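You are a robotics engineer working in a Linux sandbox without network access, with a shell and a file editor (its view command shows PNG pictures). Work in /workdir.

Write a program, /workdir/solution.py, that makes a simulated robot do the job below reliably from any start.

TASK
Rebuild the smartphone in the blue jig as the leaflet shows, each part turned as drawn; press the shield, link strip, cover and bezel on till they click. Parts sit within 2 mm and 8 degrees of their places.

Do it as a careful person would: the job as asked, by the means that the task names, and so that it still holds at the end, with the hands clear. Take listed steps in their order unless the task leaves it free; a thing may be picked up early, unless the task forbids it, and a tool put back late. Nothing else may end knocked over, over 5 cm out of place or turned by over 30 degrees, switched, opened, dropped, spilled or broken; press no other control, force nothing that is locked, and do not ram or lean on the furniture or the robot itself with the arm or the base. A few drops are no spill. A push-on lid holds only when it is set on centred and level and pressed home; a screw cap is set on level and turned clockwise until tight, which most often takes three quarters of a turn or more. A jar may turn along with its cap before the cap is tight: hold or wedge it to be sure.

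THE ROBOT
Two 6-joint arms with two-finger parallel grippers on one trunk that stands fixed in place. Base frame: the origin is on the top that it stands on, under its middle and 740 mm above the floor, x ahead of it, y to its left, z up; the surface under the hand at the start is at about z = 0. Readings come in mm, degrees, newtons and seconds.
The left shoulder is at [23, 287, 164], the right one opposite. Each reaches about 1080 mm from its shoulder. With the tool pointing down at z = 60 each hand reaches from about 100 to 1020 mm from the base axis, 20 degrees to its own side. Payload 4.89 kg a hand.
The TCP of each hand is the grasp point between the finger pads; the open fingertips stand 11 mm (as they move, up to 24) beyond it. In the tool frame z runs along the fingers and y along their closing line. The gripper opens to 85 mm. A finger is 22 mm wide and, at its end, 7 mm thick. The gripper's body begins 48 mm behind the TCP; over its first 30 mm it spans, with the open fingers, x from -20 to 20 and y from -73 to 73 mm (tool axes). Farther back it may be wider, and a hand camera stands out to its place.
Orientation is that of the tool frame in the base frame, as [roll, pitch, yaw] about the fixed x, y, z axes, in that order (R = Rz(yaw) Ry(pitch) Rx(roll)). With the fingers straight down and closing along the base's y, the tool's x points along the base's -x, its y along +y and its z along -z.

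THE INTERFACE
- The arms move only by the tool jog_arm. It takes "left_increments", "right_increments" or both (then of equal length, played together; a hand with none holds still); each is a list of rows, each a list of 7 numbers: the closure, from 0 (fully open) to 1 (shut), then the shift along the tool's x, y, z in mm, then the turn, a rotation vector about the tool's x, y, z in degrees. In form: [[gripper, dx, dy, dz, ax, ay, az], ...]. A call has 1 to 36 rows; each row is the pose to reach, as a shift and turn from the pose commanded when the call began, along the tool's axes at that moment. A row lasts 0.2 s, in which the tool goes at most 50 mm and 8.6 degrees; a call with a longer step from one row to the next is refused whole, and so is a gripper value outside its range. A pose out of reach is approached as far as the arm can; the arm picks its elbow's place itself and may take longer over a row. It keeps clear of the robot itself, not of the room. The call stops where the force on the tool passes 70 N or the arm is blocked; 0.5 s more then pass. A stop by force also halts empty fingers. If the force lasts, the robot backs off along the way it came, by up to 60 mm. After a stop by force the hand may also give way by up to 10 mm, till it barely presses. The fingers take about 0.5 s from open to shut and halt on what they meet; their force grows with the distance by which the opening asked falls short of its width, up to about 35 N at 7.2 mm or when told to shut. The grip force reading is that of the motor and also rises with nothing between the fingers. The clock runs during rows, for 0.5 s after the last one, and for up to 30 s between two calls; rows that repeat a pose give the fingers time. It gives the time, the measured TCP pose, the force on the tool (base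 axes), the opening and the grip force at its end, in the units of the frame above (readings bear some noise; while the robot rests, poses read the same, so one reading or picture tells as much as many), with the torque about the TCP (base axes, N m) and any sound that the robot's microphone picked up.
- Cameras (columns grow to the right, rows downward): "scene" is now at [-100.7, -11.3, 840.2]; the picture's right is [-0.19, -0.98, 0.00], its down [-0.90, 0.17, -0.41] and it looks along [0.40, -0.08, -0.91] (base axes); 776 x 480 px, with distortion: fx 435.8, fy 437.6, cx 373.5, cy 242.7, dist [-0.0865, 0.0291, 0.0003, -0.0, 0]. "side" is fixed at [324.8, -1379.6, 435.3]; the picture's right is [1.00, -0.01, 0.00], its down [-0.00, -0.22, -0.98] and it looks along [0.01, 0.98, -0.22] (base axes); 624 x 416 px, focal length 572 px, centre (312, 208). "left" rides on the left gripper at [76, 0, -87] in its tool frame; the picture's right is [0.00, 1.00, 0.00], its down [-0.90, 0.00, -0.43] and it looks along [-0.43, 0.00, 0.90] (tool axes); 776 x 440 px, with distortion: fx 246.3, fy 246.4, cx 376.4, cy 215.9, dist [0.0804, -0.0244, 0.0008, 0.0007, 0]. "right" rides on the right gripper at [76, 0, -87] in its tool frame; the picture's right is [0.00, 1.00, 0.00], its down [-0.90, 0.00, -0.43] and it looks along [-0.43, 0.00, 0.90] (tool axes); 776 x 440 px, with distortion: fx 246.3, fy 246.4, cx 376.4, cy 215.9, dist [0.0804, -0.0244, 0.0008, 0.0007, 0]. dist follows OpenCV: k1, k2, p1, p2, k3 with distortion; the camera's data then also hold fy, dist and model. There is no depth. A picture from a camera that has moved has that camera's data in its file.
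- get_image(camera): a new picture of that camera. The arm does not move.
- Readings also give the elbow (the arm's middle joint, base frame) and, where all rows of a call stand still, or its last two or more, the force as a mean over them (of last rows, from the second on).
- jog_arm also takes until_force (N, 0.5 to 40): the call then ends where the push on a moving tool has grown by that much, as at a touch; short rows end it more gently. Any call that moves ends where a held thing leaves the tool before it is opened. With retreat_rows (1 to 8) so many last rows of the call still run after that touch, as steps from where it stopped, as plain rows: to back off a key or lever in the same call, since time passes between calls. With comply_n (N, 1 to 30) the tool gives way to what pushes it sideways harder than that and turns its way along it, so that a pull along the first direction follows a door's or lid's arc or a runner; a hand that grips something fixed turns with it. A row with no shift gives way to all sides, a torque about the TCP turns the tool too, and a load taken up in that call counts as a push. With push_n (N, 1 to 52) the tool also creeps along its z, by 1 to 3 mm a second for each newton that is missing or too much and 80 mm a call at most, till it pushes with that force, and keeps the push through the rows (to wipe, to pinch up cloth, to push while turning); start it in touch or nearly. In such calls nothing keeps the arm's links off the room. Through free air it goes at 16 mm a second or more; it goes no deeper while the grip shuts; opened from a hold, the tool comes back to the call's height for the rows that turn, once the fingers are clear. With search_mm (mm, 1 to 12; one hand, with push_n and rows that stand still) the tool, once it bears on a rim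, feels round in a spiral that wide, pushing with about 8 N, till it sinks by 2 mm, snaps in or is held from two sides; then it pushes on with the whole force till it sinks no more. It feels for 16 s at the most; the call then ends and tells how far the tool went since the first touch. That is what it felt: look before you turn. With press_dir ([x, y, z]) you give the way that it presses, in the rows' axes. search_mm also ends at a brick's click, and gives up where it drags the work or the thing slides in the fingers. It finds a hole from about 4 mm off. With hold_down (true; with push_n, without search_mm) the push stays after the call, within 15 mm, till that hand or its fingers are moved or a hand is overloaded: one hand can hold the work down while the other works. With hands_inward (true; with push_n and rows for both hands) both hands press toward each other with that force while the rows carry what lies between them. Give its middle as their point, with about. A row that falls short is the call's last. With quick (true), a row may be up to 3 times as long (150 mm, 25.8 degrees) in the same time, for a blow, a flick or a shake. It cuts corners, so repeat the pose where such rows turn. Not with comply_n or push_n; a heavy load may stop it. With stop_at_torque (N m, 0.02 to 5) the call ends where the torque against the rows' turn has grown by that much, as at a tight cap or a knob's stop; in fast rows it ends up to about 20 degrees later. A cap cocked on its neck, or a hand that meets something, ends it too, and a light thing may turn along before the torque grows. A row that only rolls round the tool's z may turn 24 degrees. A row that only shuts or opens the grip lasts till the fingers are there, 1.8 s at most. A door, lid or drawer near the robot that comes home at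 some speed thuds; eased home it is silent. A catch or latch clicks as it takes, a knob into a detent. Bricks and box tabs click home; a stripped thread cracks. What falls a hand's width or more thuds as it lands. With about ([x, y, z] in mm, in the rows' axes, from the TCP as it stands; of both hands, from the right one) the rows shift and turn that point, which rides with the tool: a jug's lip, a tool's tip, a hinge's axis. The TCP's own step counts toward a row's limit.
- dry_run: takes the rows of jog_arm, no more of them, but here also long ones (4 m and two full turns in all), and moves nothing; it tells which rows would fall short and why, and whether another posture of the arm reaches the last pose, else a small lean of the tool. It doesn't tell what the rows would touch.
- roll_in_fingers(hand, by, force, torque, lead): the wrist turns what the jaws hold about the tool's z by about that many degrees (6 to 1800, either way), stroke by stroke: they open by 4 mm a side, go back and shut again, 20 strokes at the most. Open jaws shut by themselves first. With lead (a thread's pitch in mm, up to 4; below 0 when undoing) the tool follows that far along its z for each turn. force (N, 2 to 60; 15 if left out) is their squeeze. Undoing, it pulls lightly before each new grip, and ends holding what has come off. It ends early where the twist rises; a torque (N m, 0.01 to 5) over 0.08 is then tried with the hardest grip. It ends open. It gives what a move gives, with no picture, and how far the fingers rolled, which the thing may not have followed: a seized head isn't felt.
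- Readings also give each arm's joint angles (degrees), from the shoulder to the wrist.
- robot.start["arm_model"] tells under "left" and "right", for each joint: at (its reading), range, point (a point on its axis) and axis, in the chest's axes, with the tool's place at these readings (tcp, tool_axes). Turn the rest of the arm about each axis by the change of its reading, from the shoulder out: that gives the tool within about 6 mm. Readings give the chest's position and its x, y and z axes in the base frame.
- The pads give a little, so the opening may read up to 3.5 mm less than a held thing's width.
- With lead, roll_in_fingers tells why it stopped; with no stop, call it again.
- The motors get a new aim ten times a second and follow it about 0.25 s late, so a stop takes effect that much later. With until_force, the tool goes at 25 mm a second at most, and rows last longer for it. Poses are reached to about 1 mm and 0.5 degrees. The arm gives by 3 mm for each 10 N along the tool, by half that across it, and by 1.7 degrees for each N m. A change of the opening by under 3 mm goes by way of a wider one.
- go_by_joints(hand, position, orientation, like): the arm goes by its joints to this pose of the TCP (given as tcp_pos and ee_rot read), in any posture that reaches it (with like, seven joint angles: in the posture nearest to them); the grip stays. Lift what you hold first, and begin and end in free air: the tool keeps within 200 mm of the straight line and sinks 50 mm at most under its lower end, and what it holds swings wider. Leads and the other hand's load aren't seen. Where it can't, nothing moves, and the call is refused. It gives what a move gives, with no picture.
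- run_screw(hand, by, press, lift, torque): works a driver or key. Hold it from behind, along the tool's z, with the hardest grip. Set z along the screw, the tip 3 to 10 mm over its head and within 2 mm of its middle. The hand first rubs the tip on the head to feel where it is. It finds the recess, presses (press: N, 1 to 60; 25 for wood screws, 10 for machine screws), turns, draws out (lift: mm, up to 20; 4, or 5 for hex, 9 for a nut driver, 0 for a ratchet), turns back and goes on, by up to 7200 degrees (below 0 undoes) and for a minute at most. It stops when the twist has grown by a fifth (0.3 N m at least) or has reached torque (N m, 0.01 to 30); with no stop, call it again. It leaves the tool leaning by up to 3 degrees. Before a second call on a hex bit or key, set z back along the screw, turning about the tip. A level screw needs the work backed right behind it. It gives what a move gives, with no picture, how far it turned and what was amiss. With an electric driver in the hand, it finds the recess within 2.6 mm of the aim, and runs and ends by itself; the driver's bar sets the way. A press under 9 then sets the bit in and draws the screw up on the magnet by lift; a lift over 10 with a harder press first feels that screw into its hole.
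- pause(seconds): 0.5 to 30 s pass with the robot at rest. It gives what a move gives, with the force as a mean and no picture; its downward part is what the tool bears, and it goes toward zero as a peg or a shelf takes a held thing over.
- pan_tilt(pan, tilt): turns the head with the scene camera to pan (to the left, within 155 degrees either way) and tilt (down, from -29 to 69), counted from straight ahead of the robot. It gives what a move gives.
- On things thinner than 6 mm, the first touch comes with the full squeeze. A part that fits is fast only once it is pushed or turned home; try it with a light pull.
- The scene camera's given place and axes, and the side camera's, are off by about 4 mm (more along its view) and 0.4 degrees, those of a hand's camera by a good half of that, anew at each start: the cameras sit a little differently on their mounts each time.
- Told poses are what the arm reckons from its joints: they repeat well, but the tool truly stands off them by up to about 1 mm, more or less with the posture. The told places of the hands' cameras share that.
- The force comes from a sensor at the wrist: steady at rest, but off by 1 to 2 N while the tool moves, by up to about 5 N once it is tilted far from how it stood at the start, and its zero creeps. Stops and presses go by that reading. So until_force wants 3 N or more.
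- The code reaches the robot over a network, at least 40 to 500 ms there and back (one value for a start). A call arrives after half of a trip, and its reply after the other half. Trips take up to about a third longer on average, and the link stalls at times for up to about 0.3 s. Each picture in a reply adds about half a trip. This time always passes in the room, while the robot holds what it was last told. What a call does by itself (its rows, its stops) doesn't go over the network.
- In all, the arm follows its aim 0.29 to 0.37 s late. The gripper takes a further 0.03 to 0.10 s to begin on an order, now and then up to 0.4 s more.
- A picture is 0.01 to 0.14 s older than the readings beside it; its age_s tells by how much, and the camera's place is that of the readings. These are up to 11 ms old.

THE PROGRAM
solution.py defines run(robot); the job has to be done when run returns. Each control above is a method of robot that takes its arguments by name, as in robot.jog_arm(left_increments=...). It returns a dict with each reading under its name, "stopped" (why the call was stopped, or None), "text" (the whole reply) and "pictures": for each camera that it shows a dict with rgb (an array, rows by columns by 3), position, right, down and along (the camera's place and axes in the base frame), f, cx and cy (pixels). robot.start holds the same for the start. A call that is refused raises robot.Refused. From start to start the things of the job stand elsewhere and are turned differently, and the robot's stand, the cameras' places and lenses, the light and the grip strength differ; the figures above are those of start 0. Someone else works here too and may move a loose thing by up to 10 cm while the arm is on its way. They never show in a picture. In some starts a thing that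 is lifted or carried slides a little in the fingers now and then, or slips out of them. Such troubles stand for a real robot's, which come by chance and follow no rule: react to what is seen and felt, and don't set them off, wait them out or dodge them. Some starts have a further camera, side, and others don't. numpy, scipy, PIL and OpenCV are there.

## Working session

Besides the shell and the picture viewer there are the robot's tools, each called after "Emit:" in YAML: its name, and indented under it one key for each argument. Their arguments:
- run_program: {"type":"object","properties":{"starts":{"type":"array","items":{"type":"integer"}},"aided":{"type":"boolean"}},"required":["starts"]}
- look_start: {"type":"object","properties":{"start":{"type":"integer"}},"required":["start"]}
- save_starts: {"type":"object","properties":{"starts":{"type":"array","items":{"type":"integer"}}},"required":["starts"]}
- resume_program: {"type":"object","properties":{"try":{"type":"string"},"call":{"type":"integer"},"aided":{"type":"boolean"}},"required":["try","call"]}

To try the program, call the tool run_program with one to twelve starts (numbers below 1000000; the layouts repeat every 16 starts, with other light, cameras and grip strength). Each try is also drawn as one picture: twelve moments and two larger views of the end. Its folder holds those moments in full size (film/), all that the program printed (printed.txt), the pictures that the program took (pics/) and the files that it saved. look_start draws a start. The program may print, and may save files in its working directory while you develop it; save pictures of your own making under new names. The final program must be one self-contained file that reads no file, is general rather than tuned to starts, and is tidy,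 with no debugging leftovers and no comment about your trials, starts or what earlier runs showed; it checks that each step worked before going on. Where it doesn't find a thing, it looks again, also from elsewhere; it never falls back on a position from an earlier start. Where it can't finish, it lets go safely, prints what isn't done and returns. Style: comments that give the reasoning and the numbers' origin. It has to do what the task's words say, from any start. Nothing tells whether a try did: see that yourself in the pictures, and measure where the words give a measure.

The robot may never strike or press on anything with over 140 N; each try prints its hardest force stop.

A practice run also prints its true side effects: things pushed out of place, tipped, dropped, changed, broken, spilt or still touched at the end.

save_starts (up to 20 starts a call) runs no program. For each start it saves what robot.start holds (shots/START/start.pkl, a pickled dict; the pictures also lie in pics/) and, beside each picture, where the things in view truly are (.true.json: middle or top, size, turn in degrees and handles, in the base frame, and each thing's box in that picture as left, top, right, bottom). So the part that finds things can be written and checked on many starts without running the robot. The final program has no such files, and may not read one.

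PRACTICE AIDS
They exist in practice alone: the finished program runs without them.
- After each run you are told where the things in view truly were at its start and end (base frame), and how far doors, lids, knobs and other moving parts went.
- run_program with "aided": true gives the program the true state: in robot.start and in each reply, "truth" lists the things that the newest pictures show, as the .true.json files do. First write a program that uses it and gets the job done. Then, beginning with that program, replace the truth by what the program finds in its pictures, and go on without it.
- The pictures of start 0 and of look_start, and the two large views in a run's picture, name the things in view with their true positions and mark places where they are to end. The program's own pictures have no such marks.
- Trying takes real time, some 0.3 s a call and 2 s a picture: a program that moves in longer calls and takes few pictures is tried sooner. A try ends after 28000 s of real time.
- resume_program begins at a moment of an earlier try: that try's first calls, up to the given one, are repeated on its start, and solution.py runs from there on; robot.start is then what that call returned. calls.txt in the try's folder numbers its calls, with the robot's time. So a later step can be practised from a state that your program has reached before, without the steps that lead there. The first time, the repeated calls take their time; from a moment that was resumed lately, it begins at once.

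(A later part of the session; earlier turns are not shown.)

Emit:
run_program:
  starts: [208,212,213,214,215,216,217,221]
  aided: true

```text
start 208: the program crashed; ended at 12 s after 4 calls; force stops 0; side effects: none; picture: runs/032_start208/film.png
truly, at the start (base frame, mm): large camera middle [285.0, 204.0, 16.0], turned -56.0 degrees; small camera middle [219.0, 166.0, 16.0], turned -60.0 degrees; selfie camera middle [255.0, 123.0, 15.0], turned -56.0 degrees; flash module middle [283.0, 74.0, 15.0], turned -65.0 degrees; earpiece middle [341.0, 106.0, 15.0], turned -59.0 degrees; loudspeaker middle [231.0, -353.0, 15.0], turned -82.0 degrees; headphone socket middle [252.0, -278.0, 15.0], turned -88.0 degrees; flat battery middle [372.0, -245.0, 15.0], turned -81.0 degrees; charging board middle [185.0, -291.0, 15.0], turned -84.0 degrees; logic board middle [313.0, 155.0, 15.0], turned -56.0 degrees; sim tray middle [161.0, 58.0, 14.0], turned -60.0 degrees; steel shield middle [229.0, 43.0, 14.0], turned -60.0 degrees; link strip middle [277.0, -226.0, 14.0], turned -85.0 degrees; back cover middle [345.0, -342.0, 15.0], turned -85.0 degrees; camera bezel middle [148.0, 126.0, 15.0], turned -60.0 degrees; smartphone leaflet middle [589.0, -69.0, 133.0], turned -100.0 degrees
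truly, at the end (base frame, mm): large camera middle [285.0, 204.0, 16.0], turned -56.0 degrees; small camera middle [219.0, 166.0, 16.0], turned -60.0 degrees; selfie camera middle [255.0, 123.0, 15.0], turned -56.0 degrees; flash module middle [283.0, 74.0, 15.0], turned -65.0 degrees; earpiece middle [341.0, 106.0, 15.0], turned -59.0 degrees; loudspeaker middle [231.0, -353.0, 15.0], turned -82.0 degrees; headphone socket middle [252.0, -278.0, 15.0], turned -88.0 degrees; flat battery middle [372.0, -245.0, 15.0], turned -81.0 degrees; charging board middle [185.0, -291.0, 15.0], turned -84.0 degrees; logic board middle [313.0, 155.0, 15.0], turned -56.0 degrees; sim tray middle [161.0, 58.0, 14.0], turned -60.0 degrees; steel shield middle [229.0, 43.0, 14.0], turned -60.0 degrees; link strip middle [277.0, -226.0, 14.0], turned -85.0 degrees; back cover middle [345.0, -342.0, 15.0], turned -85.0 degrees; camera bezel middle [148.0, 126.0, 15.0], turned -60.0 degrees; silicone pad middle [462.0, -575.0, 16.0], turned 0.0 degrees
Traceback (most recent call last):
  File "solution.py", line 1335, in run
    job.prepare()
    ~~~~~~~~~~~^^
  File "solution.py", line 1130, in prepare
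    hand.park()
    ~~~~~~~~~^^
  File "solution.py", line 433, in park
    self.stand(150, HIGH)
    ~~~~~~~~~~^^^^^^^^^^^
  File "solution.py", line 426, in stand
    self.go(down(*self.round_base(380, bearing), HIGH, bearing), over)
    ~~~~~~~^^^^^^^^^^^^^^^^^^^^^^^^^^^^^^^^^^^^^^^^^^^^^^^^^^^^^^^^^^^
  File "solution.py", line 343, in go
    self.follow(self.route(T, over))
    ~~~~~~~~~~~^^^^^^^^^^^^^^^^^^^^^
  File "solution.py", line 353, in follow
    raise Trouble(f"the {self.side} hand did not get to {T[:3, 3].round()}: {stopped}")
<run_path>.Trouble: the left hand did not get to [-269.  610.  430.]: None

start 212: the program crashed; ended at 10 s after 4 calls; force stops 0; side effects: none; picture: runs/032_start212/film.png
truly, at the start (base frame, mm): large camera middle [277.0, 226.0, 16.0], turned -83.0 degrees; small camera middle [201.0, 223.0, 16.0], turned -87.0 degrees; selfie camera middle [214.0, 167.0, 15.0], turned -83.0 degrees; flash module middle [216.0, 111.0, 15.0], turned -92.0 degrees; earpiece middle [282.0, 114.0, 15.0], turned -87.0 degrees; loudspeaker middle [214.0, -308.0, 15.0], turned -75.0 degrees; flat battery middle [342.0, -185.0, 15.0], turned -75.0 degrees; charging board middle [162.0, -251.0, 15.0], turned -78.0 degrees; logic board middle [280.0, 170.0, 15.0], turned -84.0 degrees; sim tray middle [100.0, 153.0, 14.0], turned -88.0 degrees; steel shield middle [154.0, 109.0, 14.0], turned -88.0 degrees; link strip middle [246.0, -177.0, 14.0], turned -78.0 degrees; back cover middle [326.0, -285.0, 15.0], turned -78.0 degrees; camera bezel middle [119.0, 219.0, 15.0], turned -88.0 degrees; smartphone leaflet middle [530.0, -102.0, 133.0], turned -88.0 degrees; yellow phone middle [459.0, 345.0, 31.0], turned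 -90.0 degrees
truly, at the end (base frame, mm): large camera middle [277.0, 226.0, 16.0], turned -83.0 degrees; small camera middle [201.0, 223.0, 16.0], turned -87.0 degrees; selfie camera middle [214.0, 167.0, 15.0], turned -83.0 degrees; flash module middle [216.0, 111.0, 15.0], turned -92.0 degrees; earpiece middle [282.0, 114.0, 15.0], turned -87.0 degrees; loudspeaker middle [214.0, -308.0, 15.0], turned -75.0 degrees; flat battery middle [342.0, -185.0, 15.0], turned -75.0 degrees; charging board middle [162.0, -251.0, 15.0], turned -78.0 degrees; logic board middle [280.0, 170.0, 15.0], turned -84.0 degrees; sim tray middle [100.0, 153.0, 14.0], turned -88.0 degrees; steel shield middle [154.0, 109.0, 14.0], turned -88.0 degrees; link strip middle [246.0, -177.0, 14.0], turned -78.0 degrees; back cover middle [326.0, -285.0, 15.0], turned -78.0 degrees; camera bezel middle [119.0, 219.0, 15.0], turned -88.0 degrees; smartphone leaflet middle [530.0, -102.0, 133.0], turned -88.0 degrees; parts rest middle [261.0, -247.0, 8.0], turned -78.0 degrees
Traceback (most recent call last):
  File "solution.py", line 1335, in run
    job.prepare()
    ~~~~~~~~~~~^^
  File "solution.py", line 1130, in prepare
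    hand.park()
    ~~~~~~~~~^^
  File "solution.py", line 433, in park
    self.stand(150, HIGH)
    ~~~~~~~~~~^^^^^^^^^^^
  File "solution.py", line 426, in stand
    self.go(down(*self.round_base(380, bearing), HIGH, bearing), over)
    ~~~~~~~^^^^^^^^^^^^^^^^^^^^^^^^^^^^^^^^^^^^^^^^^^^^^^^^^^^^^^^^^^^
  File "solution.py", line 343, in go
    self.follow(self.route(T, over))
    ~~~~~~~~~~~^^^^^^^^^^^^^^^^^^^^^
  File "solution.py", line 353, in follow
    raise Trouble(f"the {self.side} hand did not get to {T[:3, 3].round()}: {stopped}")
<run_path>.Trouble: the left hand did not get to [-269.  610.  430.]: None

start 213: the program crashed; ended at 11 s after 4 calls; force stops 0; side effects: none; picture: runs/032_start213/film.png
truly, at the start (base frame, mm): large camera middle [389.0, 172.0, 16.0], turned -84.0 degrees; small camera middle [313.0, 169.0, 16.0], turned -88.0 degrees; selfie camera middle [325.0, 114.0, 15.0], turned -83.0 degrees; flash module middle [327.0, 58.0, 15.0], turned -92.0 degrees; earpiece middle [393.0, 60.0, 15.0], turned -87.0 degrees; loudspeaker middle [230.0, -308.0, 15.0], turned -68.0 degrees; headphone socket middle [233.0, -231.0, 15.0], turned -75.0 degrees; flat battery middle [341.0, -171.0, 15.0], turned -68.0 degrees; charging board middle [171.0, -259.0, 15.0], turned -71.0 degrees; logic board middle [391.0, 116.0, 15.0], turned -84.0 degrees; sim tray middle [212.0, 101.0, 14.0], turned -88.0 degrees; steel shield middle [265.0, 56.0, 14.0], turned -88.0 degrees; link strip middle [245.0, -174.0, 14.0], turned -71.0 degrees; back cover middle [338.0, -272.0, 15.0], turned -71.0 degrees; camera bezel middle [231.0, 167.0, 15.0], turned -88.0 degrees; silicone pad middle [412.0, -525.0, 16.0], turned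 0.0 degrees
truly, at the end (base frame, mm): large camera middle [389.0, 172.0, 16.0], turned -84.0 degrees; small camera middle [313.0, 169.0, 16.0], turned -88.0 degrees; selfie camera middle [325.0, 114.0, 15.0], turned -83.0 degrees; flash module middle [327.0, 58.0, 15.0], turned -92.0 degrees; earpiece middle [393.0, 60.0, 15.0], turned -87.0 degrees; loudspeaker middle [230.0, -308.0, 15.0], turned -68.0 degrees; headphone socket middle [233.0, -231.0, 15.0], turned -75.0 degrees; flat battery middle [341.0, -171.0, 15.0], turned -68.0 degrees; charging board middle [171.0, -259.0, 15.0], turned -71.0 degrees; logic board middle [391.0, 116.0, 15.0], turned -84.0 degrees; sim tray middle [212.0, 101.0, 14.0], turned -88.0 degrees; steel shield middle [265.0, 56.0, 14.0], turned -88.0 degrees; link strip middle [245.0, -174.0, 14.0], turned -71.0 degrees; back cover middle [338.0, -272.0, 15.0], turned -71.0 degrees; camera bezel middle [231.0, 167.0, 15.0], turned -88.0 degrees; silicone pad middle [412.0, -525.0, 16.0], turned 0.0 degrees
Traceback (most recent call last):
  File "solution.py", line 1335, in run
    job.prepare()
    ~~~~~~~~~~~^^
  File "solution.py", line 1130, in prepare
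    hand.park()
    ~~~~~~~~~^^
  File "solution.py", line 433, in park
    self.stand(150, HIGH)
    ~~~~~~~~~~^^^^^^^^^^^
  File "solution.py", line 426, in stand
    self.go(down(*self.round_base(380, bearing), HIGH, bearing), over)
    ~~~~~~~^^^^^^^^^^^^^^^^^^^^^^^^^^^^^^^^^^^^^^^^^^^^^^^^^^^^^^^^^^^
  File "solution.py", line 343, in go
    self.follow(self.route(T, over))
    ~~~~~~~~~~~^^^^^^^^^^^^^^^^^^^^^
  File "solution.py", line 353, in follow
    raise Trouble(f"the {self.side} hand did not get to {T[:3, 3].round()}: {stopped}")
<run_path>.Trouble: the left hand did not get to [-269.  610.  430.]: None

start 214: the program crashed; ended at 11 s after 4 calls; force stops 0; side effects: none; picture: runs/032_start214/film.png
truly, at the start (base frame, mm): large camera middle [432.0, 161.0, 16.0], turned -85.0 degrees; small camera middle [356.0, 160.0, 16.0], turned -90.0 degrees; selfie camera middle [366.0, 104.0, 15.0], turned -85.0 degrees; flash module middle [366.0, 48.0, 15.0], turned -94.0 degrees; earpiece middle [432.0, 49.0, 15.0], turned -89.0 degrees; loudspeaker middle [220.0, -322.0, 15.0], turned -103.0 degrees; headphone socket middle [267.0, -261.0, 15.0], turned -109.0 degrees; flat battery middle [390.0, -273.0, 15.0], turned -102.0 degrees; charging board middle [200.0, -248.0, 15.0], turned -106.0 degrees; logic board middle [432.0, 105.0, 15.0], turned -86.0 degrees; sim tray middle [252.0, 95.0, 14.0], turned -90.0 degrees; steel shield middle [304.0, 48.0, 14.0], turned -90.0 degrees; link strip middle [310.0, -221.0, 14.0], turned -106.0 degrees; back cover middle [330.0, -354.0, 15.0], turned -106.0 degrees; camera bezel middle [274.0, 160.0, 15.0], turned -90.0 degrees; smartphone leaflet middle [620.0, -20.0, 133.0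], turned -88.0 degrees
truly, at the end (base frame, mm): large camera middle [432.0, 161.0, 16.0], turned -85.0 degrees; small camera middle [356.0, 160.0, 16.0], turned -90.0 degrees; selfie camera middle [366.0, 104.0, 15.0], turned -85.0 degrees; flash module middle [366.0, 48.0, 15.0], turned -94.0 degrees; earpiece middle [432.0, 49.0, 15.0], turned -89.0 degrees; loudspeaker middle [220.0, -322.0, 15.0], turned -103.0 degrees; headphone socket middle [267.0, -261.0, 15.0], turned -109.0 degrees; flat battery middle [390.0, -273.0, 15.0], turned -102.0 degrees; charging board middle [200.0, -248.0, 15.0], turned -106.0 degrees; logic board middle [432.0, 105.0, 15.0], turned -86.0 degrees; sim tray middle [252.0, 95.0, 14.0], turned -90.0 degrees; steel shield middle [304.0, 48.0, 14.0], turned -90.0 degrees; link strip middle [310.0, -221.0, 14.0], turned -106.0 degrees; back cover middle [330.0, -354.0, 15.0], turned -106.0 degrees; camera bezel middle [274.0, 160.0, 15.0], turned -90.0 degrees; silicone pad middle [462.0, -575.0, 16.0], turned 0.0 degrees
Traceback (most recent call last):
  File "solution.py", line 1335, in run
    job.prepare()
    ~~~~~~~~~~~^^
  File "solution.py", line 1130, in prepare
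    hand.park()
    ~~~~~~~~~^^
  File "solution.py", line 433, in park
    self.stand(150, HIGH)
    ~~~~~~~~~~^^^^^^^^^^^
  File "solution.py", line 426, in stand
    self.go(down(*self.round_base(380, bearing), HIGH, bearing), over)
    ~~~~~~~^^^^^^^^^^^^^^^^^^^^^^^^^^^^^^^^^^^^^^^^^^^^^^^^^^^^^^^^^^^
  File "solution.py", line 343, in go
    self.follow(self.route(T, over))
    ~~~~~~~~~~~^^^^^^^^^^^^^^^^^^^^^
  File "solution.py", line 353, in follow
    raise Trouble(f"the {self.side} hand did not get to {T[:3, 3].round()}: {stopped}")
<run_path>.Trouble: the left hand did not get to [-269.  610.  430.]: None

start 215: the program crashed; ended at 11 s after 4 calls; force stops 0; side effects: none; picture: runs/032_start215/film.png
truly, at the start (base frame, mm): large camera middle [293.0, 185.0, 16.0], turned -60.0 degrees; small camera middle [225.0, 152.0, 16.0], turned -64.0 degrees; selfie camera middle [258.0, 106.0, 15.0], turned -60.0 degrees; flash module middle [282.0, 56.0, 15.0], turned -69.0 degrees; earpiece middle [342.0, 84.0, 15.0], turned -63.0 degrees; loudspeaker middle [277.0, -353.0, 15.0], turned -59.0 degrees; headphone socket middle [268.0, -276.0, 15.0], turned -66.0 degrees; flat battery middle [366.0, -200.0, 15.0], turned -59.0 degrees; charging board middle [211.0, -313.0, 15.0], turned -62.0 degrees; logic board middle [317.0, 135.0, 15.0], turned -60.0 degrees; sim tray middle [159.0, 49.0, 14.0], turned -64.0 degrees; steel shield middle [226.0, 29.0, 14.0], turned -64.0 degrees; link strip middle [272.0, -218.0, 14.0], turned -62.0 degrees; back cover middle [378.0, -300.0, 15.0], turned -62.0 degrees; camera bezel middle [151.0, 117.0, 15.0], turned -64.0 degrees; yellow phone middle [509.0, 295.0, 31.0], turned -90.0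 degrees
truly, at the end (base frame, mm): large camera middle [293.0, 185.0, 16.0], turned -60.0 degrees; small camera middle [225.0, 152.0, 16.0], turned -64.0 degrees; selfie camera middle [258.0, 106.0, 15.0], turned -60.0 degrees; flash module middle [282.0, 56.0, 15.0], turned -69.0 degrees; earpiece middle [342.0, 84.0, 15.0], turned -63.0 degrees; loudspeaker middle [277.0, -353.0, 15.0], turned -59.0 degrees; headphone socket middle [268.0, -276.0, 15.0], turned -66.0 degrees; flat battery middle [366.0, -200.0, 15.0], turned -59.0 degrees; charging board middle [211.0, -313.0, 15.0], turned -62.0 degrees; logic board middle [317.0, 135.0, 15.0], turned -60.0 degrees; sim tray middle [159.0, 49.0, 14.0], turned -64.0 degrees; steel shield middle [226.0, 29.0, 14.0], turned -64.0 degrees; link strip middle [272.0, -218.0, 14.0], turned -62.0 degrees; back cover middle [378.0, -300.0, 15.0], turned -62.0 degrees; camera bezel middle [151.0, 117.0, 15.0], turned -64.0 degrees; smartphone leaflet middle [610.0, -125.0, 133.0], turned -91.0 degrees
Traceback (most recent call last):
  File "solution.py", line 1335, in run
    job.prepare()
    ~~~~~~~~~~~^^
  File "solution.py", line 1130, in prepare
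    hand.park()
    ~~~~~~~~~^^
  File "solution.py", line 433, in park
    self.stand(150, HIGH)
    ~~~~~~~~~~^^^^^^^^^^^
  File "solution.py", line 426, in stand
    self.go(down(*self.round_base(380, bearing), HIGH, bearing), over)
    ~~~~~~~^^^^^^^^^^^^^^^^^^^^^^^^^^^^^^^^^^^^^^^^^^^^^^^^^^^^^^^^^^^
  File "solution.py", line 343, in go
    self.follow(self.route(T, over))
    ~~~~~~~~~~~^^^^^^^^^^^^^^^^^^^^^
  File "solution.py", line 353, in follow
    raise Trouble(f"the {self.side} hand did not get to {T[:3, 3].round()}: {stopped}")
<run_path>.Trouble: the left hand did not get to [-269.  610.  430.]: None

start 216: the program crashed; ended at 11 s after 4 calls; force stops 0; side effects: none; picture: runs/032_start216/film.png
truly, at the start (base frame, mm): large camera middle [326.0, 237.0, 16.0], turned -62.0 degrees; small camera middle [256.0, 207.0, 16.0], turned -67.0 degrees; selfie camera middle [287.0, 160.0, 15.0], turned -62.0 degrees; flash module middle [309.0, 108.0, 15.0], turned -71.0 degrees; earpiece middle [370.0, 134.0, 15.0], turned -66.0 degrees; loudspeaker middle [124.0, -286.0, 15.0], turned -65.0 degrees; headphone socket middle [123.0, -209.0, 15.0], turned -71.0 degrees; flat battery middle [227.0, -142.0, 15.0], turned -64.0 degrees; charging board middle [62.0, -240.0, 15.0], turned -67.0 degrees; logic board middle [348.0, 186.0, 15.0], turned -63.0 degrees; sim tray middle [186.0, 106.0, 14.0], turned -67.0 degrees; steel shield middle [252.0, 84.0, 14.0], turned -67.0 degrees; link strip middle [131.0, -151.0, 14.0], turned -68.0 degrees; back cover middle [230.0, -243.0, 15.0], turned -68.0 degrees; camera bezel middle [180.0, 175.0, 15.0], turned -67.0 degrees; smartphone leaflet middle [567.0, -29.0, 133.0],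 turned -87.0 degrees
truly, at the end (base frame, mm): large camera middle [326.0, 237.0, 16.0], turned -62.0 degrees; small camera middle [256.0, 207.0, 16.0], turned -67.0 degrees; selfie camera middle [287.0, 160.0, 15.0], turned -62.0 degrees; flash module middle [309.0, 108.0, 15.0], turned -71.0 degrees; earpiece middle [370.0, 134.0, 15.0], turned -66.0 degrees; loudspeaker middle [124.0, -286.0, 15.0], turned -65.0 degrees; headphone socket middle [123.0, -209.0, 15.0], turned -71.0 degrees; flat battery middle [227.0, -142.0, 15.0], turned -64.0 degrees; charging board middle [62.0, -240.0, 15.0], turned -67.0 degrees; logic board middle [348.0, 186.0, 15.0], turned -63.0 degrees; sim tray middle [186.0, 106.0, 14.0], turned -67.0 degrees; steel shield middle [252.0, 84.0, 14.0], turned -67.0 degrees; link strip middle [131.0, -151.0, 14.0], turned -68.0 degrees; back cover middle [230.0, -243.0, 15.0], turned -68.0 degrees; camera bezel middle [180.0, 175.0, 15.0], turned -67.0 degrees; smartphone leaflet middle [567.0, -29.0, 133.0], turned -87.0 degrees
Traceback (most recent call last):
  File "solution.py", line 1335, in run
    job.prepare()
    ~~~~~~~~~~~^^
  File "solution.py", line 1130, in prepare
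    hand.park()
    ~~~~~~~~~^^
  File "solution.py", line 433, in park
    self.stand(150, HIGH)
    ~~~~~~~~~~^^^^^^^^^^^
  File "solution.py", line 426, in stand
    self.go(down(*self.round_base(380, bearing), HIGH, bearing), over)
    ~~~~~~~^^^^^^^^^^^^^^^^^^^^^^^^^^^^^^^^^^^^^^^^^^^^^^^^^^^^^^^^^^^
  File "solution.py", line 343, in go
    self.follow(self.route(T, over))
    ~~~~~~~~~~~^^^^^^^^^^^^^^^^^^^^^
  File "solution.py", line 353, in follow
    raise Trouble(f"the {self.side} hand did not get to {T[:3, 3].round()}: {stopped}")
<run_path>.Trouble: the left hand did not get to [-269.  610.  430.]: None

start 217: the program crashed; ended at 11 s after 4 calls; force stops 0; side effects: none; picture: runs/032_start217/film.png
truly, at the start (base frame, mm): large camera middle [391.0, 175.0, 16.0], turned -87.0 degrees; small camera middle [315.0, 176.0, 16.0], turned -91.0 degrees; selfie camera middle [324.0, 120.0, 15.0], turned -86.0 degrees; flash module middle [322.0, 64.0, 15.0], turned -95.0 degrees; earpiece middle [388.0, 63.0, 15.0], turned -90.0 degrees; loudspeaker middle [93.0, -248.0, 15.0], turned -102.0 degrees; headphone socket middle [138.0, -186.0, 15.0], turned -108.0 degrees; flat battery middle [262.0, -195.0, 15.0], turned -101.0 degrees; charging board middle [71.0, -174.0, 15.0], turned -104.0 degrees; logic board middle [390.0, 119.0, 15.0], turned -87.0 degrees; sim tray middle [209.0, 113.0, 14.0], turned -91.0 degrees; steel shield middle [261.0, 65.0, 14.0], turned -91.0 degrees; link strip middle [180.0, -145.0, 14.0], turned -105.0 degrees; back cover middle [203.0, -277.0, 15.0], turned -105.0 degrees; camera bezel middle [233.0, 178.0, 15.0], turned -91.0 degrees; smartphone leaflet middle [565.0, -55.0, 133.0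], turned -92.0 degrees
truly, at the end (base frame, mm): large camera middle [391.0, 175.0, 16.0], turned -87.0 degrees; small camera middle [315.0, 176.0, 16.0], turned -91.0 degrees; selfie camera middle [324.0, 120.0, 15.0], turned -86.0 degrees; flash module middle [322.0, 64.0, 15.0], turned -95.0 degrees; earpiece middle [388.0, 63.0, 15.0], turned -90.0 degrees; loudspeaker middle [93.0, -248.0, 15.0], turned -102.0 degrees; headphone socket middle [138.0, -186.0, 15.0], turned -108.0 degrees; flat battery middle [262.0, -195.0, 15.0], turned -101.0 degrees; charging board middle [71.0, -174.0, 15.0], turned -104.0 degrees; logic board middle [390.0, 119.0, 15.0], turned -87.0 degrees; sim tray middle [209.0, 113.0, 14.0], turned -91.0 degrees; steel shield middle [261.0, 65.0, 14.0], turned -91.0 degrees; link strip middle [180.0, -145.0, 14.0], turned -105.0 degrees; back cover middle [203.0, -277.0, 15.0], turned -105.0 degrees; camera bezel middle [233.0, 178.0, 15.0], turned -91.0 degrees; smartphone leaflet middle [565.0, -55.0, 133.0], turned -92.0 degrees
Traceback (most recent call last):
  File "solution.py", line 1335, in run
    job.prepare()
    ~~~~~~~~~~~^^
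  File "solution.py", line 1130, in prepare
    hand.park()
    ~~~~~~~~~^^
  File "solution.py", line 433, in park
    self.stand(150, HIGH)
    ~~~~~~~~~~^^^^^^^^^^^
  File "solution.py", line 426, in stand
    self.go(down(*self.round_base(380, bearing), HIGH, bearing), over)
    ~~~~~~~^^^^^^^^^^^^^^^^^^^^^^^^^^^^^^^^^^^^^^^^^^^^^^^^^^^^^^^^^^^
  File "solution.py", line 343, in go
    self.follow(self.route(T, over))
    ~~~~~~~~~~~^^^^^^^^^^^^^^^^^^^^^
  File "solution.py", line 353, in follow
    raise Trouble(f"the {self.side} hand did not get to {T[:3, 3].round()}: {stopped}")
<run_path>.Trouble: the left hand did not get to [-269.  610.  430.]: None

start 221: the program crashed; ended at 12 s after 4 calls; force stops 0; side effects: none; picture: runs/032_start221/film.png
truly, at the start (base frame, mm): large camera middle [335.0, 176.0, 16.0], turned -78.0 degrees; small camera middle [260.0, 165.0, 16.0], turned -82.0 degrees; selfie camera middle [277.0, 111.0, 15.0], turned -78.0 degrees; flash module middle [285.0, 56.0, 15.0], turned -87.0 degrees; earpiece middle [350.0, 65.0, 15.0], turned -81.0 degrees; vibration motor middle [291.0, -204.0, 15.0], turned -93.0 degrees; loudspeaker middle [207.0, -274.0, 15.0], turned -88.0 degrees; headphone socket middle [237.0, -203.0, 15.0], turned -95.0 degrees; flat battery middle [359.0, -184.0, 15.0], turned -88.0 degrees; charging board middle [168.0, -207.0, 15.0], turned -91.0 degrees; logic board middle [343.0, 120.0, 15.0], turned -78.0 degrees; sim tray middle [165.0, 87.0, 14.0], turned -82.0 degrees; steel shield middle [223.0, 47.0, 14.0], turned -82.0 degrees; link strip middle [268.0, -154.0, 14.0], turned -91.0 degrees; back cover middle [321.0, -277.0, 15.0], turned -91.0 degrees; camera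 bezel middle [179.0, 154.0, 15.0], turned -82.0 degrees
truly, at the end (base frame, mm): large camera middle [335.0, 176.0, 16.0], turned -78.0 degrees; small camera middle [260.0, 165.0, 16.0], turned -82.0 degrees; selfie camera middle [277.0, 111.0, 15.0], turned -78.0 degrees; flash module middle [285.0, 56.0, 15.0], turned -87.0 degrees; earpiece middle [350.0, 65.0, 15.0], turned -81.0 degrees; vibration motor middle [291.0, -204.0, 15.0], turned -93.0 degrees; loudspeaker middle [207.0, -274.0, 15.0], turned -88.0 degrees; headphone socket middle [237.0, -203.0, 15.0], turned -95.0 degrees; flat battery middle [359.0, -184.0, 15.0], turned -88.0 degrees; charging board middle [168.0, -207.0, 15.0], turned -91.0 degrees; logic board middle [343.0, 120.0, 15.0], turned -78.0 degrees; sim tray middle [165.0, 87.0, 14.0], turned -82.0 degrees; steel shield middle [223.0, 47.0, 14.0], turned -82.0 degrees; link strip middle [268.0, -154.0, 14.0], turned -91.0 degrees; back cover middle [321.0, -277.0, 15.0], turned -91.0 degrees; camera bezel middle [179.0, 154.0, 15.0], turned -82.0 degrees
Traceback (most recent call last):
  File "solution.py", line 1335, in run
    job.prepare()
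    ~~~~~~~~~~~^^
  File "solution.py", line 1130, in prepare
    hand.park()
    ~~~~~~~~~^^
  File "solution.py", line 433, in park
    self.stand(150, HIGH)
    ~~~~~~~~~~^^^^^^^^^^^
  File "solution.py", line 426, in stand
    self.go(down(*self.round_base(380, bearing), HIGH, bearing), over)
    ~~~~~~~^^^^^^^^^^^^^^^^^^^^^^^^^^^^^^^^^^^^^^^^^^^^^^^^^^^^^^^^^^^
  File "solution.py", line 343, in go
    self.follow(self.route(T, over))
    ~~~~~~~~~~~^^^^^^^^^^^^^^^^^^^^^
  File "solution.py", line 353, in follow
    raise Trouble(f"the {self.side} hand did not get to {T[:3, 3].round()}: {stopped}")
<run_path>.Trouble: the left hand did not get to [-269.  610.  430.]: None
```

```bash
cd /workdir && wc -l src/* && cat src/z_dev.py && cat src/z_lib.py && cat src/a_geom.py src/d_arm.py
```

```text
   60 src/a_geom.py
   61 src/b_view.py
  119 src/c_fit.py
  193 src/d_arm.py
  122 src/e_parts.py
  105 src/f_find.py
   76 src/f_grip.py
  357 src/g_work.py
  183 src/h_job.py
   22 src/z_dev.py
   16 src/z_dry.py
   48 src/z_lib.py
 1362 total


def run(robot):
    global ATTEMPTS
    ATTEMPTS = 3
    rng = np.random.default_rng(int(abs(robot.start["left_tcp_pos"][0] * 10 + robot.start["pictures"]["left"]["rgb"].sum())))
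    for p in PARTS[:-1]:
        if rng.random() < (0.25 if p in CLICKS else 0.6):
            d = np.zeros(3); d[rng.integers(2)] = rng.choice([-1, 1]) * (rng.uniform(2, 3) if p in CLICKS else rng.uniform(0.9, 1.8)); SPOIL[p.name] = d
    job = Job(robot)
    job.prepare()
    def none(rows): raise Trouble("it is nowhere to be seen")
    job.survey = none
    for part in PARTS:
        mark(job, part)
        try:
            job.install(part)
        except Trouble as t:
            note("FAILED", part.name, t); print("FAILED", part.name)
        except Exception:
            import traceback; note("CRASH", traceback.format_exc()); job.hand.aim = job.hand.T.copy(); job.hand.let_go()
    job.hand.let_go(); job.hand.withdraw()


import pickle, sys, time
np.set_printoptions(suppress=True, linewidth=200, precision=2)
VIEWS, NOW, LAST, SPOIL = [], {"t": 0, "part": "start", "n": 0}, {}, {}
TRUE = {"flash": "flash module", "battery": "flat battery", "SIM tray": "sim tray"}
def six(T): return np.r_[T[:3, 3], turn_of(T)]
def note(*a):
    with open("log.txt", "a") as f: print(f"{NOW['t']:.0f}", *[round(float(x), 2) if isinstance(x, float) else x for x in a], file=f)
def things(reply):
    tr = reply.get("truth", [])
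    return {t["name"]: t for t in (tr.get("things", []) if isinstance(tr, dict) else tr)}
def watch(arm, reply):
    NOW["t"] = reply.get("t", 0)
    s = reply.get("stopped")
    if s and "as much as was asked" not in s: note("   STOPPED", s, arm.T[:3, 3], arm.width)
def keep(view, reply):
    view.truth = things(reply); NOW["n"] += 1; VIEWS[:] = [view]
    for k, t in view.truth.items():
        o = LAST.get(k)
        if o and k != TRUE.get(NOW["part"], NOW["part"]) and (norm(np.subtract(o["centre"], t["centre"])) > 2.5 or abs(o.get("tilt", 0) - t.get("tilt", 0)) > 2) and "rest" not in k: note("   MOVED", k, o["centre"], o["yaw"], "->", t["centre"], t["yaw"], t.get("tilt"))
        LAST[k] = t
    LAST.pop(TRUE.get(NOW["part"], NOW["part"]), None)
    d = dict(view.__dict__); d["rgb"] = cv2.imencode(".png", view.rgb)[1]
    pickle.dump(d, open(f"{NOW['n']:03d}_{NOW['part'].replace(' ', '_')}_{sys._getframe(2).f_code.co_name}.pkl", "wb"))
def true(v, part):
    t = v.truth.get(TRUE.get(part.name, part.name))
    return t and (t["centre"], t["yaw"], "tilt", t["tilt"])
def mark(job, part):
    NOW["part"] = part.name; note("=====", part.name, "cpu", time.process_time())
def spoil(hand, part, T):
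    if part.name in SPOIL:
        d = SPOIL.pop(part.name); note("   SPOIL", d)
        return shifted(T, hand.frame[:3, :3] @ d)
    return T
def true_any(part):
    t = LAST.get(TRUE.get(part.name, part.name))
    return t and (t["centre"], t["yaw"])
DROP, RNG = set(), np.random.default_rng(0)
def drop(hand, grip, poses):
    if grip.part.name not in DROP: return poses
    DROP.discard(grip.part.name)
    k = int(RNG.integers(2, len(poses) - 1))
    rows = hand.rows(poses[:min(k + 2, 36)])
    for r in rows[hand.side + "_increments"][k:]: r[0] = max(0., 1 - (grip.width + 5) / 85)
    hand.read(hand.robot.jog_arm(**rows)); hand.aim = hand.T.copy(); hand.set_opening(grip.width + 5)
    note("   DROPPED row", k, "of", len(poses), poses[k][:3, 3], "frame", apply(inv(hand.frame), poses[k][:3, 3]))
    raise Trouble("dropped")
from copy import copy

import cv2
import numpy as np
from scipy.optimize import least_squares
from scipy.spatial.transform import Rotation
from scipy.special import ndtr

inv = np.linalg.inv
norm = np.linalg.norm


def pose(p=(0, 0, 0), turn=(0, 0, 0)):
    """A 4x4 pose from a place and a rotation vector in degrees."""
    T = np.eye(4)
    T[:3, :3] = Rotation.from_rotvec(turn, degrees=True).as_matrix()
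    T[:3, 3] = p
    return T


def flat(x=0, y=0, z=0, yaw=0):
    return pose((x, y, z), (0, 0, yaw))


def turn_of(T):
    return Rotation.from_matrix(T[:3, :3]).as_rotvec(degrees=True)


def yaw_of(T):
    return np.degrees(np.arctan2(T[1, 0], T[0, 0]))


def wrap(angle, period=360):
    return (angle + period / 2) % period - period / 2


def apply(T, points):
    return np.asarray(points, float) @ T[:3, :3].T + T[:3, 3]


def shifted(T, d):
    """T moved by d along the base axes."""
    return pose(d) @ T


def raised(T, dz):
    return shifted(T, (0, 0, dz))


def at_height(T, z):
    return raised(T, z - T[2, 3])


def down(x, y, z, heading):
    """The tool pointing down, its camera looking along `heading` (degrees from base x)."""
    return flat(x, y, z, heading) @ pose(turn=(0, 180, 0))


def heading_of(T):
    return wrap(yaw_of(T) + 180)


class Trouble(Exception):
    """A step did not work."""


class NotThere(Trouble):
    """What was looked for is not where it seemed to be."""


# Fingertips beyond the TCP against the opening, measured by touching the table.
TIP_REACH = ((0, 8.9, 17.5, 25.7, 34.3, 47.2, 59.1, 72.3, 85.1), (23.9, 24.3, 24.2, 23.85, 23.0, 21.4, 19.15, 15.6, 11.0))


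HIGH = 430  # well over the leaflet, the tallest thing on the table (265)


def tip(width):
    return float(np.interp(width, *TIP_REACH))


class Arm:
    def __init__(self, robot, side):
        self.robot, self.side = robot, side
        self.axis = np.array(robot.start["arm_model"][side]["point"][0][:2])
        self.grip, self.heard, self.source = 0.0, [], None
        self.read(robot.start)
        self.aim = self.T.copy()
        self.mount = inv(self.T) @ told_pose(robot.start["pictures"][side])

    def read(self, reply):
        self.reply = reply
        self.T = pose(reply[self.side + "_tcp_pos"])
        self.T[:3, :3] = Rotation.from_euler("xyz", reply[self.side + "_ee_rot"], degrees=True).as_matrix()
        self.force = np.array(reply[self.side + "_force"], float)
        self.width = reply[self.side + "_width"]
        watch(self, reply)
        for line in reply.get("text", "").splitlines():
            if line.startswith("heard:"):
                self.heard += line[6:].replace(",", " ").split()
                note("   HEARD", line, reply["t"], self.force)

    def rows(self, poses):
        rows, last = [], np.zeros(3)
        for S in inv(self.aim) @ np.array(poses):
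            turn = turn_of(S)
            if norm(turn - last) > 270:  # past half a turn the rotation vector would jump to its far end
                turn *= 1 - 360 / norm(turn)
            rows.append([float(v) for v in (self.grip, *S[:3, 3], *turn)])
            last = turn
        return {self.side + "_increments": rows}

    def play(self, poses, **options):
        """Run through the poses, one a row; returns why it stopped, if it did."""
        for k in range(0, len(poses), 36):
            self.read(self.robot.jog_arm(**self.rows(poses[k:k + 36]), **options))
            self.aim = poses[k:k + 36][-1]
            if self.reply["stopped"]:
                self.aim = self.T.copy()
                return self.reply["stopped"]
        return None

    def line(self, A, B, step=40.0):
        turn = turn_of(inv(A) @ B)
        n = int(max(1, np.ceil(norm(B[:3, 3] - A[:3, 3]) / step), np.ceil(norm(turn) / 8)))
        return [shifted(A @ pose(turn=turn * k / n), (B[:3, 3] - A[:3, 3]) * k / n) for k in range(1, n + 1)]

    def swing(self, A, B, step=40.0):
        """From A to B. The wrist turns the way that keeps it within half a turn of the arm's own
        direction, and a long swing goes round the arm's base, which a straight line would cut."""
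        def polar(T):
            d = T[:2, 3] - self.axis
            bearing = np.degrees(np.arctan2(d[1], d[0]))
            lean = turn_of(inv(down(0, 0, 0, heading_of(T))) @ T)
            return np.array([norm(d), bearing, T[2, 3], bearing + wrap(heading_of(T) - bearing), *lean])
        a, b = polar(A), polar(B)
        length = norm([b[0] - a[0], max(a[0], b[0]) * np.radians(b[1] - a[1]), b[2] - a[2]])
        n = int(max(1, np.ceil(length / step), np.ceil((abs(b[3] - a[3]) + norm(b[4:] - a[4:])) / 8)))
        poses = []
        for k in range(1, n + 1):
            r, bearing, z, heading, *lean = a + (b - a) * k / n
            xy = self.round_base(r, bearing) if abs(b[1] - a[1]) > 75 else A[:2, 3] + (B - A)[:2, 3] * k / n
            poses.append(down(*xy, z, heading) @ pose(turn=lean))
        return poses

    def round_base(self, r, bearing):
        return self.axis + r * np.array([np.cos(np.radians(bearing)), np.sin(np.radians(bearing))])

    def route(self, T, over):
        """Up to the height `over`, across, and down to T."""
        A, B = at_height(self.aim, max(over, self.aim[2, 3])), at_height(T, max(over, T[2, 3]))
        poses = self.line(self.aim, A) if A[2, 3] > self.aim[2, 3] + 0.5 else []
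        poses += self.swing(A, B)
        return poses + self.line(poses[-1], T) + [T] * 2

    def reaches(self, T, over):
        poses = self.route(T, over)
        text = self.robot.dry_run(**self.rows(poses[::-1 - len(poses) // 36][::-1]))["text"]
        if "fall short" in text: note("   short", T[:3, 3].round(), round(heading_of(T)), len(poses), text[:220])
        return "fall short" not in text

    def go(self, T, over=0.0):
        self.follow(self.route(T, over))

    def follow(self, poses):
        """Run through the poses in free air, and see that the tool got to the last."""
        T, stopped = poses[-1], self.play(poses)
        if not stopped and 1.5 < norm(self.T[:3, 3] - T[:3, 3]) < 10:
            note("   DRIFT", self.T[:3, 3] - T[:3, 3])
            self.settle(T)
        if stopped or norm(self.T[:3, 3] - T[:3, 3]) > 3:
            self.aim = self.T.copy()
            raise Trouble(f"the {self.side} hand did not get to {T[:3, 3].round()}: {stopped}")

    def lift(self, T):
        """Rise to T from a touch."""
        above = at_height(self.aim, T[2, 3])
        self.play(self.line(self.aim, above) + self.line(above, T))
        self.settle(T)

    def settle(self, T):
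        """Rows count from the robot's own aim, which is not told and which stops and presses
        change by a bit. A move by the joints is the one call that sets it outright."""
        try:
            self.read(self.robot.go_by_joints(
                hand=self.side, position=T[:3, 3].tolist(), like=self.reply[self.side + "_joint angles"],
                orientation=Rotation.from_matrix(T[:3, :3]).as_euler("xyz", degrees=True).tolist()))
            self.aim = T.copy()
        except self.robot.Refused as refusal:
            note("   REFUSED", refusal)
            self.aim = self.T.copy()

    def trim(self, goal, point, near=0.45):
        """Bring `point` (tool frame) to where it is when the tool stands at `goal`.

        The arm moves in steps of 1 mm and 0.5 degrees, and each step of 1 mm scatters by 0.2 mm.
        So it bobs until chance leaves it near, and leans to cover the rest: 0.2 mm a step."""
        def miss():
            return apply(goal, point) - apply(self.T, point)
        for _ in range(12):
            if np.abs(miss()).max() <= near:
                break
            self.play([raised(goal, 1.5)] * 2 + [goal] * 3)
        for _ in range(2):
            lever = self.T[:3, :3] @ point
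            lean = np.degrees(np.cross(lever, miss() * [1, 1, 0]) / (lever @ lever))
            lean = np.clip(lean, -1.5, 1.5)
            lean[2] = wrap(yaw_of(goal) - yaw_of(self.T))
            if np.abs(lean).max() < 0.3:
                break
            self.play([pose(self.T[:3, 3]) @ pose(turn=lean) @ pose(-self.T[:3, 3]) @ self.T] * 3)
        return miss()

    def set_opening(self, width):
        """The opening that the next rows ask for."""
        self.grip = float(np.clip(1 - width / 85, 0, 1))

    def open_to(self, width):
        self.set_opening(width)
        self.play([self.aim] * 3)

    def touch(self, depth, force=3.0, step=0.7):
        """Go down by at most `depth`; True at a touch."""
        return self.creep(raised(self.aim, -depth), force, step)

    def creep(self, T, force, step):
        """Go straight to T unless something is felt on the way; True if it is."""
        return bool(self.play(self.line(self.aim, T, step), until_force=force))

    def look(self):
        reply = self.robot.get_image(camera=self.side)
        view = View(reply["pictures"][self.side], self.T.copy(), self.mount)
        w = self.width / 2
        for s in (1, -1):
            finger = [(-0.3, tip(self.width) + 0.5), (8, tip(self.width) + 0.5), (-0.3, -22), (22, -22)]
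            links = [(w - 6, -22), (w + 22, -22), (10, -70), (75, -70)]
            view.hidden.append(apply(self.T, [(x, s * (w + y), z) for x in (-12, 12) for y, z in finger]))
            view.hidden.append(apply(self.T, [(x, s * y, z) for x in (-20, 20) for y, z in links]))
        view.hidden.append(apply(self.T, [(x, y, z) for x in (-38, 38) for y in (-40, 40) for z in (-70, -50)]))
        keep(view, reply)
        return view

    def stand(self, bearing, over):
        """Go high up to the given bearing from the arm's base, counted outward from straight ahead."""
        bearing *= 1 if self.side == "left" else -1
        self.go(down(*self.round_base(380, bearing), HIGH, bearing), over)

    def withdraw(self):
        """Up to over the jig, which keeps the arm in front of the leaflet and well within its reach."""
        self.stand(-55, min(self.aim[2, 3] + 90, HIGH))

    def park(self):
        self.stand(150, HIGH)
```

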